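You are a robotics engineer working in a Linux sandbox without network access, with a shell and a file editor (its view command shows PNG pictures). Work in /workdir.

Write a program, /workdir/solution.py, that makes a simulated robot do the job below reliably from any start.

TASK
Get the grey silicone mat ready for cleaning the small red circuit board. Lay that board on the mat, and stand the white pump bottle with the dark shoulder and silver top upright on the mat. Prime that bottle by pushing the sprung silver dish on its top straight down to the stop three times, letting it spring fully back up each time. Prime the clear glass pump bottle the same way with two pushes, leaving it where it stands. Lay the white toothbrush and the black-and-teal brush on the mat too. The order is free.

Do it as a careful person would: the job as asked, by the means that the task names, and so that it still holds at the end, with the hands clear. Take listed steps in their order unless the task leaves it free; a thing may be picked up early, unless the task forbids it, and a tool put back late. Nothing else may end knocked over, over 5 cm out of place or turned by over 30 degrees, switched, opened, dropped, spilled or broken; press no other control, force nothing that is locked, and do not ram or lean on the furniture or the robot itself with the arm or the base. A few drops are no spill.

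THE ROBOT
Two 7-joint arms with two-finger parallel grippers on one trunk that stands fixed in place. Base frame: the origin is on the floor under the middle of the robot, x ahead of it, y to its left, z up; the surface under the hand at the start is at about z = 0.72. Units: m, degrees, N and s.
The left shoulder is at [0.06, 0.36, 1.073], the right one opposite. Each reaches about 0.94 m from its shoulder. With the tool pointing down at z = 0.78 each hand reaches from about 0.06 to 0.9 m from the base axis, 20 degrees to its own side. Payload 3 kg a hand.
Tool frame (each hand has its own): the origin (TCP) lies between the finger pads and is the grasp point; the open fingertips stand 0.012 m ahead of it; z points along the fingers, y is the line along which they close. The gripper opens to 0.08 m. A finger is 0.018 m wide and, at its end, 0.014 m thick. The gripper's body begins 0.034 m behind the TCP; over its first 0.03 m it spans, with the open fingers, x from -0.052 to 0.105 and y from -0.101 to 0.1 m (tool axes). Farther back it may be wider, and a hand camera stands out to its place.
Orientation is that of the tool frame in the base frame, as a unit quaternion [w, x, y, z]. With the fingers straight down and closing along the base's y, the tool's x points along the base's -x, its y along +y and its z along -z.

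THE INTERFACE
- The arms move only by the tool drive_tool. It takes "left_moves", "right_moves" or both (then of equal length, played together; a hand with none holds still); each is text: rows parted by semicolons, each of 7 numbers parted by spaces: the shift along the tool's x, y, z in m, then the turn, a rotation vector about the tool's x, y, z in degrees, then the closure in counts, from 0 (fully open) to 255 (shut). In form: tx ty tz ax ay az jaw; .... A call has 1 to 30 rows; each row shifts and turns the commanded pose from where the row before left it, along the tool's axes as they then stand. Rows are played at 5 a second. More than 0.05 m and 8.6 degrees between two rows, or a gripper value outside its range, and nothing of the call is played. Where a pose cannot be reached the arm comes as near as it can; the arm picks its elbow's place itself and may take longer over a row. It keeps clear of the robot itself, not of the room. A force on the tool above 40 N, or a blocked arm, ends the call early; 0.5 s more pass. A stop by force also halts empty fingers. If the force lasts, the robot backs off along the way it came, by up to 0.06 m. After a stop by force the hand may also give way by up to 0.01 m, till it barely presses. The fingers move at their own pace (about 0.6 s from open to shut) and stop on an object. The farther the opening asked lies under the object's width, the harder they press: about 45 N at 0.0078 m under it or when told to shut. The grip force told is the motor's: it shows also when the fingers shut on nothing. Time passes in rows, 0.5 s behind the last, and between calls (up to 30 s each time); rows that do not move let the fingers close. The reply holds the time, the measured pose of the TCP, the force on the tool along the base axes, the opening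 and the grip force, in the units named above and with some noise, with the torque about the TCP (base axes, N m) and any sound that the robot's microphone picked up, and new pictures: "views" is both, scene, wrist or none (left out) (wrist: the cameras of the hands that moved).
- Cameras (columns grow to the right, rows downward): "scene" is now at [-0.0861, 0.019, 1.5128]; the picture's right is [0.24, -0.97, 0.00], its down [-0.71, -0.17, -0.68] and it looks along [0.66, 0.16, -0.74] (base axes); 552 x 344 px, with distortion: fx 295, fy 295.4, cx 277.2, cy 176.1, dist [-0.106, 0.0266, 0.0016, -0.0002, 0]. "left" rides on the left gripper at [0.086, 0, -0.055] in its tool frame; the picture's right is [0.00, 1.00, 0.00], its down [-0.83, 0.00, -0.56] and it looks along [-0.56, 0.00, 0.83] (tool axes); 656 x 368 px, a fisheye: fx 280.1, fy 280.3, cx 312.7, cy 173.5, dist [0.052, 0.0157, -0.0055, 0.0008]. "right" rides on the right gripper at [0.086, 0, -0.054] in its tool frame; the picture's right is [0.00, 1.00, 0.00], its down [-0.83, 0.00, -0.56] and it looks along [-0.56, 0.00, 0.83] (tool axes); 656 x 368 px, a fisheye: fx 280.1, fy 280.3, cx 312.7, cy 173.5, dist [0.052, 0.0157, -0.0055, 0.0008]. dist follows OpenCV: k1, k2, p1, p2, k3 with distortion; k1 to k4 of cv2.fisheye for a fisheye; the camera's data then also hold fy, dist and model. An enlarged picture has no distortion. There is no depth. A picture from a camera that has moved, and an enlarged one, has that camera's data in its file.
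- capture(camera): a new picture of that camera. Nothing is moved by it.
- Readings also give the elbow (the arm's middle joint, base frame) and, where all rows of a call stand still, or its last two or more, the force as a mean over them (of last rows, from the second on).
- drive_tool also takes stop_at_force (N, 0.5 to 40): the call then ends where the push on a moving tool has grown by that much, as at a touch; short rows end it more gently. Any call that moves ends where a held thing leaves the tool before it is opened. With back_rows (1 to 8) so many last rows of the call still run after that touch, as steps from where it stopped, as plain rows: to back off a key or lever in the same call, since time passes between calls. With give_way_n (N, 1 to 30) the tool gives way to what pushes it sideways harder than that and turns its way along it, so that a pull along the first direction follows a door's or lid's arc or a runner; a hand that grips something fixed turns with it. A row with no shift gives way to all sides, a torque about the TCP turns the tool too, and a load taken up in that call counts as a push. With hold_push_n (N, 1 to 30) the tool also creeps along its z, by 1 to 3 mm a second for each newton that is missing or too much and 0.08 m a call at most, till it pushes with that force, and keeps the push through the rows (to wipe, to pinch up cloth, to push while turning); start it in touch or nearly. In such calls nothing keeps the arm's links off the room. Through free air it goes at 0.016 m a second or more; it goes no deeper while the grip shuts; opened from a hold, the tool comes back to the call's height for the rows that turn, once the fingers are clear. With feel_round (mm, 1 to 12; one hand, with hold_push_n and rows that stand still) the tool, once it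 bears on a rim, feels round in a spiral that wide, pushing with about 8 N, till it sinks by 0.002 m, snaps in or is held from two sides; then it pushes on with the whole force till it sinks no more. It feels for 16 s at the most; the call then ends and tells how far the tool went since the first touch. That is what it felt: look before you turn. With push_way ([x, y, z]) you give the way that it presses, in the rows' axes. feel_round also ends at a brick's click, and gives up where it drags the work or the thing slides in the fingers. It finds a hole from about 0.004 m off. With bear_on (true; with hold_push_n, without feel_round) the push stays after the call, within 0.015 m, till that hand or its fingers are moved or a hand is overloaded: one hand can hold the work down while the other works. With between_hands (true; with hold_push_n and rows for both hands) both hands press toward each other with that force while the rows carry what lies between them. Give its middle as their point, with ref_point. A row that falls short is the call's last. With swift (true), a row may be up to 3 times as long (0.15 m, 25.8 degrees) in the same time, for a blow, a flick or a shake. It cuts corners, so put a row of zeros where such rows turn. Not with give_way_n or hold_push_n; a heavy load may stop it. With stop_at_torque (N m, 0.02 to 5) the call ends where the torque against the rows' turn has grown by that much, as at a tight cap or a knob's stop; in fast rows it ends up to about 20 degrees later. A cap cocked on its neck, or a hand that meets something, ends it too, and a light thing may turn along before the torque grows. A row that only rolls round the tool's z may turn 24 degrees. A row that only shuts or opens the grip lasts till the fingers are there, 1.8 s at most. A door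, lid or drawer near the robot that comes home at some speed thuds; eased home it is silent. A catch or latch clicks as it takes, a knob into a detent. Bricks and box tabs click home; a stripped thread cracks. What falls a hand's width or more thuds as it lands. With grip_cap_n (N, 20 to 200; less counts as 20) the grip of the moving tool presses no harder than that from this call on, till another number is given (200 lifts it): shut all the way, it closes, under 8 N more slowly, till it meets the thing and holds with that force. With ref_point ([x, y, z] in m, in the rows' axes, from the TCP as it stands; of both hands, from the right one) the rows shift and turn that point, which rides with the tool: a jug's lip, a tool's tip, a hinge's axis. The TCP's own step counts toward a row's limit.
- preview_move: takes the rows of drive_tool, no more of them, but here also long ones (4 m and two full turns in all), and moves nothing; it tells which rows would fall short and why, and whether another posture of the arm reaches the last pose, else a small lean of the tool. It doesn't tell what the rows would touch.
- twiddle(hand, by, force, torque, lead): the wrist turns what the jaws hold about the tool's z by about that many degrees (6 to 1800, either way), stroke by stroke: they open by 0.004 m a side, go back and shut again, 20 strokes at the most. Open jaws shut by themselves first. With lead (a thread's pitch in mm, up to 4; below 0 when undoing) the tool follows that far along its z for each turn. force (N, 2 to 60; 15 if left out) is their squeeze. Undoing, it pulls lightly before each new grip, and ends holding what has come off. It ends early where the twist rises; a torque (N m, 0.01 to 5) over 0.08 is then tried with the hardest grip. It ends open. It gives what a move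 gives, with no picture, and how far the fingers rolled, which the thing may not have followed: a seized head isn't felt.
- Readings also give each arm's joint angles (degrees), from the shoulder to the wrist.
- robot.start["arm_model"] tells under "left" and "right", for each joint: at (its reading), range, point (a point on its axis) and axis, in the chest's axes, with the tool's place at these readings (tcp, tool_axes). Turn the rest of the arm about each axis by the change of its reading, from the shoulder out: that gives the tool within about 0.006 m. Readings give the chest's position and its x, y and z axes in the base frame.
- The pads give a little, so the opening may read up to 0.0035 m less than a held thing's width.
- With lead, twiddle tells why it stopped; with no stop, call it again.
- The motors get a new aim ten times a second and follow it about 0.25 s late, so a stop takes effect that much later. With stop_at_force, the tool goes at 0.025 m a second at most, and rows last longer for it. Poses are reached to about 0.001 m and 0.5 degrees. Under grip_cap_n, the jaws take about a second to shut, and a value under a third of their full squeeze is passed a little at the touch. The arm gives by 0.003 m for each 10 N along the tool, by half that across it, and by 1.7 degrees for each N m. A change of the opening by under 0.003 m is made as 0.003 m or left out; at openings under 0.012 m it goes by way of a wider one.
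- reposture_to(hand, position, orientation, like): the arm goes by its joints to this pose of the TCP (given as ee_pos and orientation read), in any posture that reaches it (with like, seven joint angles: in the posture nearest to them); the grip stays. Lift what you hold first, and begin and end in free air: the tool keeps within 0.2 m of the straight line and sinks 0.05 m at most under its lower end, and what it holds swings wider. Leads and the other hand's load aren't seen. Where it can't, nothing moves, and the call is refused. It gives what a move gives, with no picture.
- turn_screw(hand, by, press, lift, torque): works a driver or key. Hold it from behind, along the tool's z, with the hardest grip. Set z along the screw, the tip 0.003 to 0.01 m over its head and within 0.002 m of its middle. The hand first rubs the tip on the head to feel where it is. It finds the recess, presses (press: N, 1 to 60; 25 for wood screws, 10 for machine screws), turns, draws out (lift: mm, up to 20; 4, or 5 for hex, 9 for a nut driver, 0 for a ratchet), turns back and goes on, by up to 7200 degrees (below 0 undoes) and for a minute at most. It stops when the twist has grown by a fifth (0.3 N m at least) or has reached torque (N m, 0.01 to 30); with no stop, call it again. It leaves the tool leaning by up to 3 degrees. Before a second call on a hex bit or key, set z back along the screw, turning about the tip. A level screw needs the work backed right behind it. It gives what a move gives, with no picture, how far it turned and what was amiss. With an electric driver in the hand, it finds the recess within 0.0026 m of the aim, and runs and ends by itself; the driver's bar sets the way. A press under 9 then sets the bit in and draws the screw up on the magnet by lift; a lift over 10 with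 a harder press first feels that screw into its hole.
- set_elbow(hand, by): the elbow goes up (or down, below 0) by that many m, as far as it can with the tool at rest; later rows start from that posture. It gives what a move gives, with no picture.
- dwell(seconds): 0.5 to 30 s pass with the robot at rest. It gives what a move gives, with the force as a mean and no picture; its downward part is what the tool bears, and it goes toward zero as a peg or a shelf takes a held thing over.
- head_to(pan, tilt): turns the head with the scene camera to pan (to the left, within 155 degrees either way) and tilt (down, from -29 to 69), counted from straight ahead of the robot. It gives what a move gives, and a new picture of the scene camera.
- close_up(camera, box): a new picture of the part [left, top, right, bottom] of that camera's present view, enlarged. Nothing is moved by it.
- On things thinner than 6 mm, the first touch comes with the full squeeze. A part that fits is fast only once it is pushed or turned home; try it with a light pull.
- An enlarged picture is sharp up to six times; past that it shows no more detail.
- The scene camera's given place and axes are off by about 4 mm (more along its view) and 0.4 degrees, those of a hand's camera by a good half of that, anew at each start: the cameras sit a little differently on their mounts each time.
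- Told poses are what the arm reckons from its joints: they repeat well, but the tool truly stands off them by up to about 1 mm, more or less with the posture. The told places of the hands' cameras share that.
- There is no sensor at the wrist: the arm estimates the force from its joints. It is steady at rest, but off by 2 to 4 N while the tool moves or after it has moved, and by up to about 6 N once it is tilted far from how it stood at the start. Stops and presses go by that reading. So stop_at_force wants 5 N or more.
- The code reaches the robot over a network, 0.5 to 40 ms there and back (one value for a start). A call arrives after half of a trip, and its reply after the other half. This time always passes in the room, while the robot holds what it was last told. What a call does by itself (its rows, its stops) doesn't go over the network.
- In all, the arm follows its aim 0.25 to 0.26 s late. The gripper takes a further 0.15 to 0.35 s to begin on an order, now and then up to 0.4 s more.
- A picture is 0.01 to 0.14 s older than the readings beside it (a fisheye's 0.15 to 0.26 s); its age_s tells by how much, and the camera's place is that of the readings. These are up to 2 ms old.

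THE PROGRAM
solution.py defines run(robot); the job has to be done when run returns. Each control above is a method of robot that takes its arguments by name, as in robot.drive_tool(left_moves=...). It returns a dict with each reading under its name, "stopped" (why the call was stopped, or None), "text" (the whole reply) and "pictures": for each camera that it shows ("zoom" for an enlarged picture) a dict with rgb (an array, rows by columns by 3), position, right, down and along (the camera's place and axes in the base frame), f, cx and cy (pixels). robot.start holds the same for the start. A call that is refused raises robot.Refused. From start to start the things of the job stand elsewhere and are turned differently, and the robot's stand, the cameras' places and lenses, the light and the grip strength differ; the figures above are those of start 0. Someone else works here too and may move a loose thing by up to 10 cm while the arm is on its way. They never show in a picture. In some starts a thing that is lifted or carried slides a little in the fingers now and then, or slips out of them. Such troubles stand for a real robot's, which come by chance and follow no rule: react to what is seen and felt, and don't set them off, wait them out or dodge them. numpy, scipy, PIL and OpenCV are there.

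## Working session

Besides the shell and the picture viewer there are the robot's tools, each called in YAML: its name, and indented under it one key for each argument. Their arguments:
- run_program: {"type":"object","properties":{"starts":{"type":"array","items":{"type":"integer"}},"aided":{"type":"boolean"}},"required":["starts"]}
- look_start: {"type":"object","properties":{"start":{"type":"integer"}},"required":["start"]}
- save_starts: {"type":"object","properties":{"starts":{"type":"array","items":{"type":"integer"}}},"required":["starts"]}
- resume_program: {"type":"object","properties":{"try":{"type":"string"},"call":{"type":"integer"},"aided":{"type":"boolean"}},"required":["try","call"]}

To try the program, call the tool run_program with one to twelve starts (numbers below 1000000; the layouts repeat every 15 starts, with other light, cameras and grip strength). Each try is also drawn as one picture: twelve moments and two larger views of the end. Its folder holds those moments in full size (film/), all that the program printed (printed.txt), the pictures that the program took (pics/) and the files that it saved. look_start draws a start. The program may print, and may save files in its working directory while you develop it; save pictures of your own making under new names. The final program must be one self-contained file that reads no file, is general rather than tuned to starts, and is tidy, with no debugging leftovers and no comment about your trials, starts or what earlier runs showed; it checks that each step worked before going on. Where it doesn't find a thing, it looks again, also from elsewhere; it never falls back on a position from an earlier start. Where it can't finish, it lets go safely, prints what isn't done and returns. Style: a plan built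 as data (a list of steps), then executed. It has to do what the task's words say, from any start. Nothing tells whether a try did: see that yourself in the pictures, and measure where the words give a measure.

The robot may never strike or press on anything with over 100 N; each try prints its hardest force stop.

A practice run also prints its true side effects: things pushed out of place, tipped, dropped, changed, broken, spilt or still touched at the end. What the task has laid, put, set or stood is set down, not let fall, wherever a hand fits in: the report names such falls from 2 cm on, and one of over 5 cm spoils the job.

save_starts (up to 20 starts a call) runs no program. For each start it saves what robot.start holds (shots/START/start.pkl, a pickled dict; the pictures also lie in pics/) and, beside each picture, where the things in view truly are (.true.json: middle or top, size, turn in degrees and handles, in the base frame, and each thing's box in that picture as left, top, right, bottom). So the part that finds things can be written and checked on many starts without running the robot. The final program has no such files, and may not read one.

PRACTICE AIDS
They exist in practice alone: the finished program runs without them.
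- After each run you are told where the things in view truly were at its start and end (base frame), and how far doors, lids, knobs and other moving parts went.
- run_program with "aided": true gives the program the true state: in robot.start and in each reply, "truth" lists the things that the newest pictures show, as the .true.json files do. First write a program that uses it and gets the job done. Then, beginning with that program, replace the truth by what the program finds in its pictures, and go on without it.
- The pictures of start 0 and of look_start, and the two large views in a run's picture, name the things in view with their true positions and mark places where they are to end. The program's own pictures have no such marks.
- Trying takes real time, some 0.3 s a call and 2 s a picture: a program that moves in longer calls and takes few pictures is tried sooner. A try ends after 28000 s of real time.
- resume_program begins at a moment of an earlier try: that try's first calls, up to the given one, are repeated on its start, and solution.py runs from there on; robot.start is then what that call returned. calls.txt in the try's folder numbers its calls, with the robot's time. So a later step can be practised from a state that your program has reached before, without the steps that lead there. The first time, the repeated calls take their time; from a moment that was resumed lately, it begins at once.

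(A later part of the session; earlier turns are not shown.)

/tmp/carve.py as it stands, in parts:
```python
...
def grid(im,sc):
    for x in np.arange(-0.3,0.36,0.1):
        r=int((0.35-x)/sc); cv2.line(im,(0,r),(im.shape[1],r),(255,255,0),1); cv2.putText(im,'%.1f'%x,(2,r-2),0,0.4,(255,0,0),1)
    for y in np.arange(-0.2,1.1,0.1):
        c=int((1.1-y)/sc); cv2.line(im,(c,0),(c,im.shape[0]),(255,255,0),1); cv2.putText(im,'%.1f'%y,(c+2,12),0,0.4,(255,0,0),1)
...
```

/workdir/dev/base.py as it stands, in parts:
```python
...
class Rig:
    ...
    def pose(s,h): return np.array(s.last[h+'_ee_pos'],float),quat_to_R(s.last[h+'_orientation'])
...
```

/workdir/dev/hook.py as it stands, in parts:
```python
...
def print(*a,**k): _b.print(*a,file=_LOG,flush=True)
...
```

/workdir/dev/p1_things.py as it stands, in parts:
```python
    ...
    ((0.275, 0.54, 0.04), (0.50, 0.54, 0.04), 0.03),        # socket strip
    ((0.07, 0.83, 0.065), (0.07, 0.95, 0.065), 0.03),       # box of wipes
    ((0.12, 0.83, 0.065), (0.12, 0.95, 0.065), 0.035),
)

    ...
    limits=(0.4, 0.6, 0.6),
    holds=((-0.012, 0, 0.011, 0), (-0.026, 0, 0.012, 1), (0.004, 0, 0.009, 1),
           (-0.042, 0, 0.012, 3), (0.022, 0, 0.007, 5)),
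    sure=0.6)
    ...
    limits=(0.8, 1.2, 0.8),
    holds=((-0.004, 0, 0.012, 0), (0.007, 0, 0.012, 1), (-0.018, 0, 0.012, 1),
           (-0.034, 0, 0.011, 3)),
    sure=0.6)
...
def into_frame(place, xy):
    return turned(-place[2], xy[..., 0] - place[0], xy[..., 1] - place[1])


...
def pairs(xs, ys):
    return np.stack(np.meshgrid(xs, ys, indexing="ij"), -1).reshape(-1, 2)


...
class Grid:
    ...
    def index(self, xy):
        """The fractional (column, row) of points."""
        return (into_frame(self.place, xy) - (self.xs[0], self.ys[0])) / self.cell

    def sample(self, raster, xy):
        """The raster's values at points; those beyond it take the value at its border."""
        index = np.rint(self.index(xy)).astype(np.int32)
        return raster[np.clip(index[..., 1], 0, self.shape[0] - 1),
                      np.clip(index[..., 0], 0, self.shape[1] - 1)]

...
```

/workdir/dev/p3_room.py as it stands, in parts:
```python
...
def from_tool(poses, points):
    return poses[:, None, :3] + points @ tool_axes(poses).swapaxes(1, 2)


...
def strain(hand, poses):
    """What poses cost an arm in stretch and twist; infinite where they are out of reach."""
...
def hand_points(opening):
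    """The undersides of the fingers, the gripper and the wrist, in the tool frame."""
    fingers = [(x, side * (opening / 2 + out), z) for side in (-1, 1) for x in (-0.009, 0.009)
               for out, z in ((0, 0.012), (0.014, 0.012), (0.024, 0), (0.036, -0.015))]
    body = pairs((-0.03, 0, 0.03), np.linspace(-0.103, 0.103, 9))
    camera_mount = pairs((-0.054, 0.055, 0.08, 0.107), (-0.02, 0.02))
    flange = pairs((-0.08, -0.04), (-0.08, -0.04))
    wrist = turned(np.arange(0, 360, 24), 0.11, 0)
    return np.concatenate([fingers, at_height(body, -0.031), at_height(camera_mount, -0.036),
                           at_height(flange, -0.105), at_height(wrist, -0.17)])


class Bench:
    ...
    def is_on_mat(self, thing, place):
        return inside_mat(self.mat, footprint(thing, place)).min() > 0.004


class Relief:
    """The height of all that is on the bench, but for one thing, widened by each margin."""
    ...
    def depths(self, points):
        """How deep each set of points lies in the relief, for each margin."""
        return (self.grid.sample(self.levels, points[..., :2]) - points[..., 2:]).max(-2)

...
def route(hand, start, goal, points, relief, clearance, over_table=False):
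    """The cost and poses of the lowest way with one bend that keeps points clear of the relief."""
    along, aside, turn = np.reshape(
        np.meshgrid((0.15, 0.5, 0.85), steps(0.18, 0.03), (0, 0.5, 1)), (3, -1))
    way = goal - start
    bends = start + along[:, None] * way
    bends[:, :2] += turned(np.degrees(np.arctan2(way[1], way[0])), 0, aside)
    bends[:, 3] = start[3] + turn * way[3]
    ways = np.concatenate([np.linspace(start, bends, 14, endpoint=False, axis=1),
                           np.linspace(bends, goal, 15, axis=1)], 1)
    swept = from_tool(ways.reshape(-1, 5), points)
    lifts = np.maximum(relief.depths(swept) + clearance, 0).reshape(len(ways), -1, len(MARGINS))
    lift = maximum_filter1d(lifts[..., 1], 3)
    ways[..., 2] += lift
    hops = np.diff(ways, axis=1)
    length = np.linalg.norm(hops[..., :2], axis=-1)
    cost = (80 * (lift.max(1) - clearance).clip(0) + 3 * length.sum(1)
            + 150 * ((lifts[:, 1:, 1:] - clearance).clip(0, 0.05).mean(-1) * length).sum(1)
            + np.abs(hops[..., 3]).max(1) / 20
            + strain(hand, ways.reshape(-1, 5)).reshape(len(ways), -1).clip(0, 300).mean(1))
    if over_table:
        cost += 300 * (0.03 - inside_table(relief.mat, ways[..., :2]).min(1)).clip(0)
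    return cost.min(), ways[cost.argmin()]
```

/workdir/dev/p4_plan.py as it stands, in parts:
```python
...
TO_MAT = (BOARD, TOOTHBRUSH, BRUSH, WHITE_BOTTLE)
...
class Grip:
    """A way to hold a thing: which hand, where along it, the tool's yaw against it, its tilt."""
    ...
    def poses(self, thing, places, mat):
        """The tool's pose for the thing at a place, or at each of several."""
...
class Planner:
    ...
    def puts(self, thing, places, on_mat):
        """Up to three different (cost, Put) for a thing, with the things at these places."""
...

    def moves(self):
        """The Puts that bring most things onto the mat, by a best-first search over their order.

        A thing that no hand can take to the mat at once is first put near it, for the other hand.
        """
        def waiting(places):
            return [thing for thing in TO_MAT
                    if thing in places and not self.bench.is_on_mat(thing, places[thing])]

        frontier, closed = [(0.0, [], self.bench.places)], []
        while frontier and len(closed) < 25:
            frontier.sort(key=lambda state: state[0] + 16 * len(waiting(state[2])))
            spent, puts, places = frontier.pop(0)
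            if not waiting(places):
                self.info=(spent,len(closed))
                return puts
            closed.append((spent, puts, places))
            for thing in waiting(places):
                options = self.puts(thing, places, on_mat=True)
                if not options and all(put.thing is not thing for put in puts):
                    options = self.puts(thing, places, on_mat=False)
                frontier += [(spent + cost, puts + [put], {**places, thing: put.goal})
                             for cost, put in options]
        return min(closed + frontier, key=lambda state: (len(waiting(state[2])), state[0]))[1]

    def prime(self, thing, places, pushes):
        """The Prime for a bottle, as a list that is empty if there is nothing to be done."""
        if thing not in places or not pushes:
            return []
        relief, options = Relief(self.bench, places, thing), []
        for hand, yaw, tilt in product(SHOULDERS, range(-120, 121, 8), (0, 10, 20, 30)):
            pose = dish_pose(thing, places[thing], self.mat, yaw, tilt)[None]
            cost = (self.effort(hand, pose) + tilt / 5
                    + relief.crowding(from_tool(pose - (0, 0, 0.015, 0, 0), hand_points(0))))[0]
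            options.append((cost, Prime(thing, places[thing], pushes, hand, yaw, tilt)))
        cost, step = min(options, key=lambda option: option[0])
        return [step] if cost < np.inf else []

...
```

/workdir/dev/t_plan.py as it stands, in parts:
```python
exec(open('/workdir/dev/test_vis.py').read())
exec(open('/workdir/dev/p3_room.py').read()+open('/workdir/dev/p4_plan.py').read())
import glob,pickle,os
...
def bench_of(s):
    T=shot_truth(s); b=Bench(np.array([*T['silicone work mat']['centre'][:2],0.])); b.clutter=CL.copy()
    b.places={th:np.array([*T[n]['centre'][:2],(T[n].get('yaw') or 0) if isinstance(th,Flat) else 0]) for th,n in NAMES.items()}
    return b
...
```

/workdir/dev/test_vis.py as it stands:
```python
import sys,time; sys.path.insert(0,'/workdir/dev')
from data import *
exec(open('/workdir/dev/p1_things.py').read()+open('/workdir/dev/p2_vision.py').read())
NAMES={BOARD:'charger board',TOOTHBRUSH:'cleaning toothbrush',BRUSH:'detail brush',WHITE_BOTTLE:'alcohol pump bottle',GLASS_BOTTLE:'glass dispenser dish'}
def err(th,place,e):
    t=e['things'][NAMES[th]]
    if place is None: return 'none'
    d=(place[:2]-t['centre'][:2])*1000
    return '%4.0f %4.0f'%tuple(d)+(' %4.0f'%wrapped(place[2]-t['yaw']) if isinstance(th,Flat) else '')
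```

View /tmp/m.png

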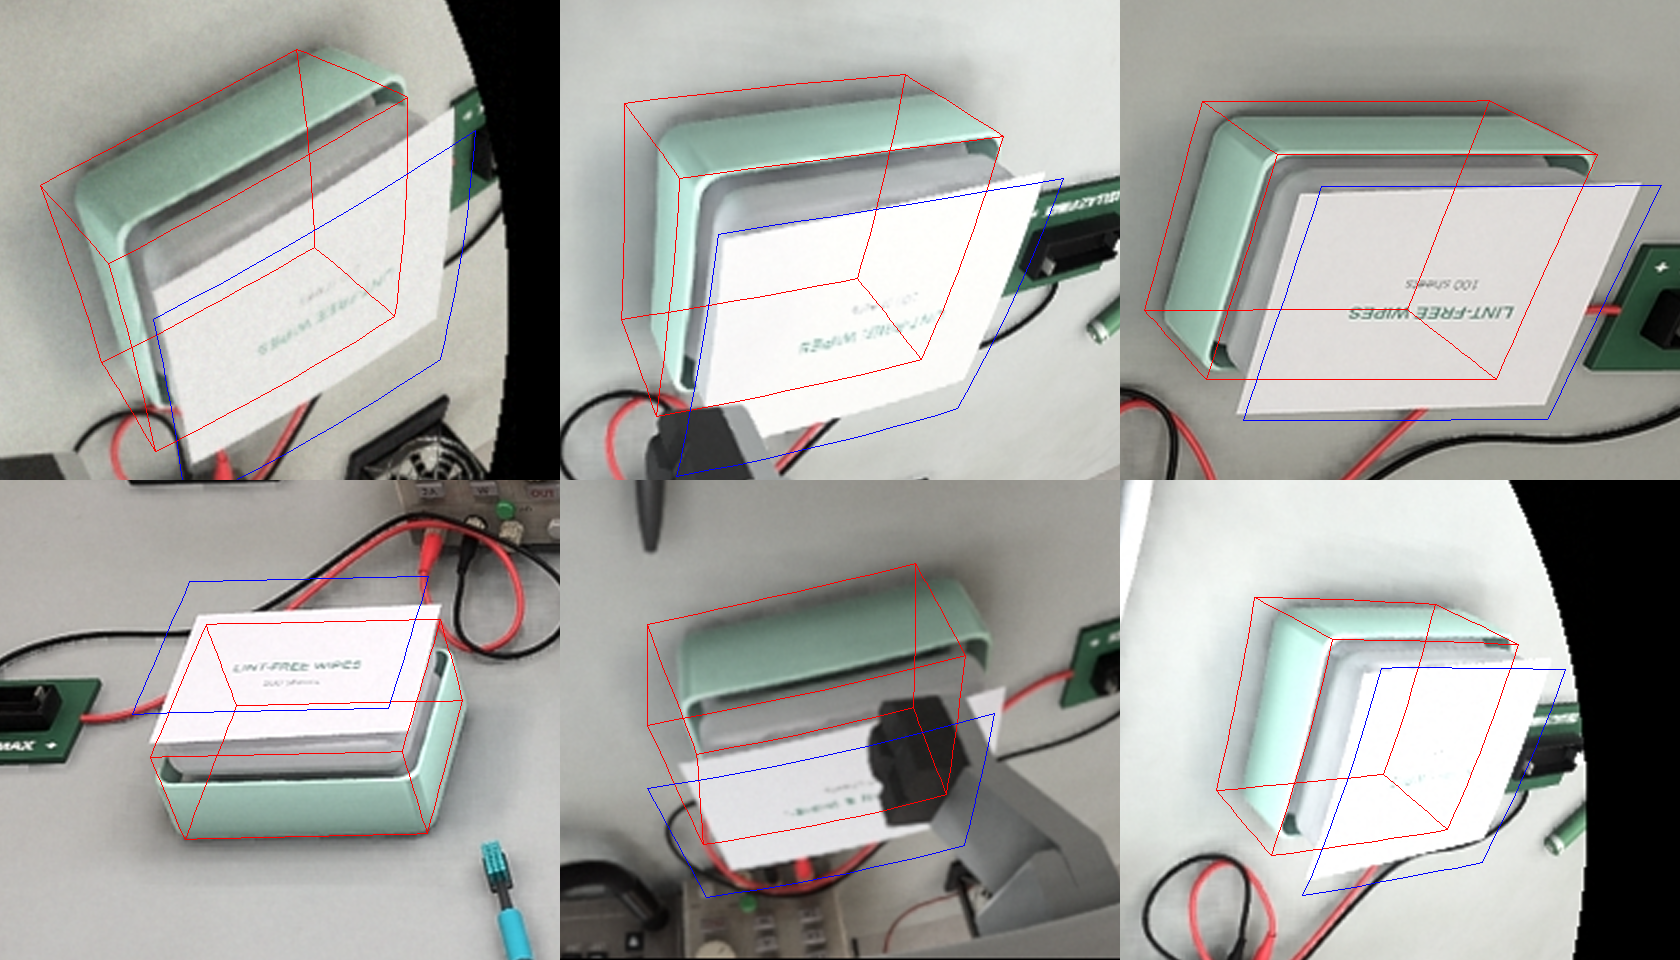

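```bash
cd /workdir && cat > /tmp/g.py <<'EOF'
__name__='x'
exec(open('/workdir/dev/t_plan.py').read())
for s,th in ((11,BRUSH),(10,BRUSH),(6,TOOTHBRUSH)):
    b=bench_of(s); pl=b.places[th]; print(s,into_frame(b.mat,pl).round(3),pl[2])
    rel=Relief(b,{})
    for (al,tu,w,c),more in product(th.holds,(0,180)):
        g=Grip('left',al,tu+more,0,w); pose=g.poses(th,pl[None],b.mat); pts=from_tool(pose,hand_points(g.opening))
        d=(rel.grid.sample(rel.levels,pts[0,:,:2])-pts[0,:,2:]); k=d[:,1].argmax()
        print('  ',al,more,pose[0,3].round(),strain('left',pose).round(1),rel.depths(pts).round(3),hand_points(g.opening)[k].round(3),into_frame(b.mat,pts[0,k]).round(3))
EOF
python3 /tmp/g.py
```

```text
11 [-0.009  0.757] 161.0
   -0.004 0 161.0 [inf] [[0.05  0.05  0.05  0.081]] [ 0.    -0.103 -0.031] [0.028 0.853]
   -0.004 180 -19.0 [0.1] [[0.05  0.05  0.05  0.081]] [-0.03   0.077 -0.031] [0.048 0.819]
   0.007 0 161.0 [inf] [[0.05  0.05  0.05  0.066]] [ 0.03  -0.103 -0.031] [0.046 0.847]
   0.007 180 -19.0 [0.1] [[0.05  0.05  0.05  0.066]] [-0.03   0.077 -0.031] [0.038 0.823]
   -0.018 0 161.0 [inf] [[0.05  0.055 0.066 0.093]] [ 0.03  -0.103 -0.031] [0.07  0.839]
   -0.018 180 -19.0 [0.1] [[0.05  0.055 0.066 0.093]] [-0.03   0.103 -0.031] [0.07  0.839]
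   -0.034 0 161.0 [inf] [[0.055 0.066 0.066 0.093]] [ 0.009 -0.054 -0.015] [0.049 0.795]
   -0.034 180 -19.0 [0.] [[0.055 0.066 0.066 0.093]] [-0.009  0.054 -0.015] [0.049 0.795]
10 [-0.034  0.836] -46.0
   -0.004 0 -46.0 [0.5] [[0.05  0.05  0.05  0.066]] [-0.03   0.077 -0.031] [0.04  0.871]
   -0.004 180 134.0 [inf] [[0.05  0.05  0.05  0.066]] [ 0.    -0.103 -0.031] [0.037 0.91 ]
   0.007 0 -46.0 [0.5] [[0.05  0.05  0.055 0.093]] [-0.03   0.052 -0.031] [0.029 0.845]
   0.007 180 134.0 [inf] [[0.05  0.05  0.055 0.093]] [ 0.    -0.103 -0.031] [0.045 0.903]
   -0.018 0 -46.0 [0.6] [[0.05  0.05  0.05  0.055]] [-0.03   0.077 -0.031] [0.03  0.881]
   -0.018 180 134.0 [inf] [[0.05  0.05  0.05  0.055]] [ 0.    -0.103 -0.031] [0.028 0.92 ]
   -0.034 0 -46.0 [0.6] [[0.05 0.05 0.05 0.05]] [-0.03   0.103 -0.031] [0.037 0.91 ]
   -0.034 180 134.0 [inf] [[0.05 0.05 0.05 0.05]] [ 0.03  -0.103 -0.031] [0.037 0.91 ]
6 [0.03  0.723] -10.0
   -0.012 0 -10.0 [0.] [[0.05  0.05  0.055 0.066]] [-0.03   0.077 -0.031] [0.061 0.796]
   -0.012 180 170.0 [inf] [[0.05  0.05  0.055 0.066]] [ 0.    -0.103 -0.031] [0.036 0.827]
   -0.026 0 -10.0 [0.] [[0.05  0.05  0.05  0.055]] [-0.03   0.077 -0.031] [0.047 0.798]
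   -0.026 180 170.0 [inf] [[0.05  0.05  0.05  0.055]] [ 0.03  -0.103 -0.031] [0.052 0.824]
   0.004 0 -10.0 [0.] [[0.055 0.055 0.055 0.066]] [-0.03   0.103 -0.031] [0.081 0.819]
   0.004 180 170.0 [inf] [[0.055 0.055 0.055 0.066]] [ 0.03  -0.103 -0.031] [0.081 0.819]
   -0.042 0 -10.0 [0.] [[0.05 0.05 0.05 0.05]] [-0.03   0.103 -0.031] [0.036 0.827]
   -0.042 180 170.0 [inf] [[0.05 0.05 0.05 0.05]] [ 0.03  -0.103 -0.031] [0.036 0.827]
   0.022 0 -10.0 [0.2] [[0.055 0.055 0.055 0.066]] [-0.03   0.077 -0.031] [0.095 0.79 ]
   0.022 180 170.0 [inf] [[0.055 0.055 0.055 0.186]] [ 0.03  -0.103 -0.031] [0.099 0.815]
```

```bash
cd /workdir && python3 - <<'EOF'
p=open('dev/p1_things.py').read()
p=p.replace("""    holds=((-0.012, 0, 0.011, 0), (-0.026, 0, 0.012, 1), (0.004, 0, 0.009, 1),
           (-0.042, 0, 0.012, 3), (0.022, 0, 0.007, 5)),""","""    holds=((-0.015, 0, 0.01, 0), (-0.03, 0, 0.011, 0.5), (0.0, 0, 0.009, 1), (-0.045, 0, 0.012, 2),
           (0.018, 0, 0.007, 4), (-0.062, 0, 0.011, 5), (0.045, 0, 0.005, 9),
           (0.075, 0, 0.01, 9)),""")
p=p.replace("""    holds=((-0.004, 0, 0.012, 0), (0.007, 0, 0.012, 1), (-0.018, 0, 0.012, 1),
           (-0.034, 0, 0.011, 3)),""","""    holds=((-0.004, 0, 0.012, 0), (0.009, 0, 0.012, 1), (-0.018, 0, 0.012, 1),
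           (-0.034, 0, 0.011, 2), (-0.05, 0, 0.01, 5), (0.028, 0, 0.006, 7), (0.052, 0, 0.011, 6)),""")
p=p.replace("""    ((0.07, 0.83, 0.065), (0.07, 0.95, 0.065), 0.03),       # box of wipes
    ((0.12, 0.83, 0.065), (0.12, 0.95, 0.065), 0.035),
""","""    ((0.058, 0.817, 0.065), (0.058, 0.935, 0.065), 0.014),  # box of wipes
    ((0.058, 0.817, 0.065), (0.138, 0.817, 0.065), 0.014),
    ((0.1, 0.86, 0.03), (0.1, 0.9, 0.03), 0.05),
""")
open('dev/p1_things.py','w').write(p)
p=open('dev/p3_room.py').read()
p=p.replace("pairs((-0.03, 0, 0.03), np.lin","pairs((-0.025, 0, 0.025), np.lin")
p=p.replace("cost = (80 * (lift.max(1) - clearance).clip(0) + 3 * length.sum(1)","cost = (((lift.max(1) - clearance).clip(0) / 0.018) ** 2 + 3 * length.sum(1)")
open('dev/p3_room.py','w').write(p)
p=open('dev/p4_plan.py').read()
a=p.index('    def moves('); b=p.index('    def prime(')
p=p[:a]+'''    def waiting(self, places):
        return [thing for thing in TO_MAT
                if thing in places and not self.bench.is_on_mat(thing, places[thing])]

    def sequels(self, spent, puts, places):
        """The states that one more Put leads to.

        A thing that no hand can take to the mat at once is put near it, for the other hand.
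        """
        for thing in self.waiting(places):
            options = self.puts(thing, places, on_mat=True)
            if not options and all(put.thing is not thing for put in puts):
                options = self.puts(thing, places, on_mat=False)
            in_the_way = 2 * len(self.waiting(places)) * isinstance(thing, Bottle)
            for cost, put in options:
                yield spent + cost + in_the_way, puts + [put], {**places, thing: put.goal}

    def moves(self):
        """The Puts that bring most things onto the mat, by a beam search over their order."""
        def rank(state):
            return state[0] + 100 * len(self.waiting(state[2]))

        beam = [(0.0, [], self.bench.places)]
        best = beam[0]
        while beam and self.waiting(best[2]):
            beam = sorted((sequel for state in beam for sequel in self.sequels(*state)), key=rank)[:8]
            best = min([best, *beam], key=rank)
        self.info=(best[0],0)
        return best[1]

'''+p[b:]
open('dev/p4_plan.py','w').write(p)
EOF
python3 dev/t_plan.py
```

```text
0 20.1s 29/0 Pr t20 y-16 | board:r t0 a12 y85>60 lift18 c2 | brush:l t0 a9 y-51>-90 lift18 c0 | tooth:l t0 a-15 y76>-14 lift18 c0 | bottl:l t0 a0 y-29>-30 lift32 c0 | Pr t0 y24
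1 21.7s 32/0 Pr t10 y-40 | brush:l t0 a-4 y-33>-90 lift18 c2 | board:r t0 a0 y-8>0 lift18 c0 | bottl:l t0 a0 y-30>-30 lift32 c0 | tooth:l t0 a-30 y-95>0 lift43 c0 | Pr t0 y16
2 26.5s 26/0 Pr t10 y-40 | board:r t0 a0 y-13>0 lift18 c0 | tooth:l t0 a-15 y-73>-90 lift18 c0 | brush:r t0 a-4 y36>0 lift18 c0 | bottl:l t0 a0 y-30>-29 lift32 c0 | Pr t0 y16
3 26.1s 32/0 Pr t10 y-40 | board:l t0 a0 y-33>-44 lift18 c0 | tooth:r t0 a-15 y73>0 lift18 c0 | bottl:r t0 a0 y30>0 lift34 c0 | brush:r t0 a-4 y-21>15 lift43 c2 | Pr t0 y0
4 22.2s 27/0 Pr t10 y-40 | board:r t0 a0 y6>0 lift18 c1 | tooth:r t0 a0 y80>90 lift18 c1 | brush:l t0 a-4 y19>0 lift18 c0 | bottl:l t10 a0 y-15>-14 lift32 c0 | Pr t0 y16
5 23.0s 44/0 Pr t10 y-40 | brush:l t0 a9 y-28>-29 lift34 c1 | tooth:r t0 a-15 y74>89 lift18 c0 | bottl:r t10 a0 y29>30 lift34 c0 | board:l t0 a0 y5>-90 lift18 c0 | Pr t0 y8
6 18.4s 46/0 Pr t30 y-8 | brush:l t0 a-18 y-81>-90 lift18 c1 | board:r t0 a0 y94>60 lift18 c0 | bottl:l t0 a0 y-14>-15 lift18 c1 | tooth:l t0 a-45 y-9>-179 lift43 c2 | Pr t0 y24
7 20.8s 38/0 Pr t10 y-40 | board:r t0 a0 y47>29 lift18 c0 | brush:l t0 a-4 y-58>-90 lift18 c0 | bottl:l t0 a0 y-30>-30 lift18 c1 | tooth:l t0 a18 y4>-180 lift43 c1 | Pl t0 y-48
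8 23.9s 47/0 Pr t10 y-40 | brush:l t0 a-4 y-15>-15 lift32 c0 | bottl:l t0 a0 y-29>-29 lift34 c0 | board:r t0 a0 y80>15 lift43 c1 | tooth:r t0 a-45 y1>-14 lift32 c2 | Pr t0 y24
9 26.5s 31/0 Pr t10 y-40 | brush:l t0 a-4 y-80>-89 lift18 c0 | board:r t0 a0 y87>15 lift43 c1 | tooth:l t0 a-30 y-64>0 lift18 c0 | bottl:l t0 a0 y-45>-45 lift32 c0 | Pl t0 y-72
10 19.2s 41/0 Pr t10 y-40 | tooth:l t0 a-15 y-19>-90 lift18 c0 | board:r t0 a0 y50>29 lift18 c0 | bottl:l t10 a0 y0>-15 lift18 c0 | brush:l t0 a-50 y-46>-180 lift29 c2 | Pl t0 y-48
11 20.1s 31/0 Pr t10 y-40 | board:r t0 a0 y-9>0 lift18 c0 | tooth:l t0 a-15 y-88>-90 lift18 c0 | bottl:l t0 a0 y-14>-14 lift18 c1 | brush:l t0 a52 y-18>-59 lift18 c0 | Pl t0 y-40
12 25.4s 32/0 Pr t10 y-40 | board:l t0 a0 y-101>-89 lift18 c0 | brush:l t0 a52 y-110>-90 lift18 c1 | tooth:l t0 a-30 y-102>-15 lift18 c0 | bottl:r t0 a0 y29>29 lift34 c0 | Pr t0 y8
13 20.0s 32/0 Pr t10 y-40 | tooth:l t0 a-15 y-75>-90 lift18 c0 | brush:l t0 a-4 y7>-15 lift18 c0 | bottl:l t10 a0 y0>-15 lift34 c1 | board:l t0 a0 y-43>0 lift32 c1 | Pr t0 y24
14 26.4s 25/0 Pr t10 y-40 | tooth:l t0 a-15 y-101>-90 lift34 c0 | board:r t0 a0 y54>29 lift18 c2 | brush:r t0 a-4 y10>14 lift18 c0 | bottl:l t0 a0 y-30>-29 lift18 c0 | Pr t0 y24
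```

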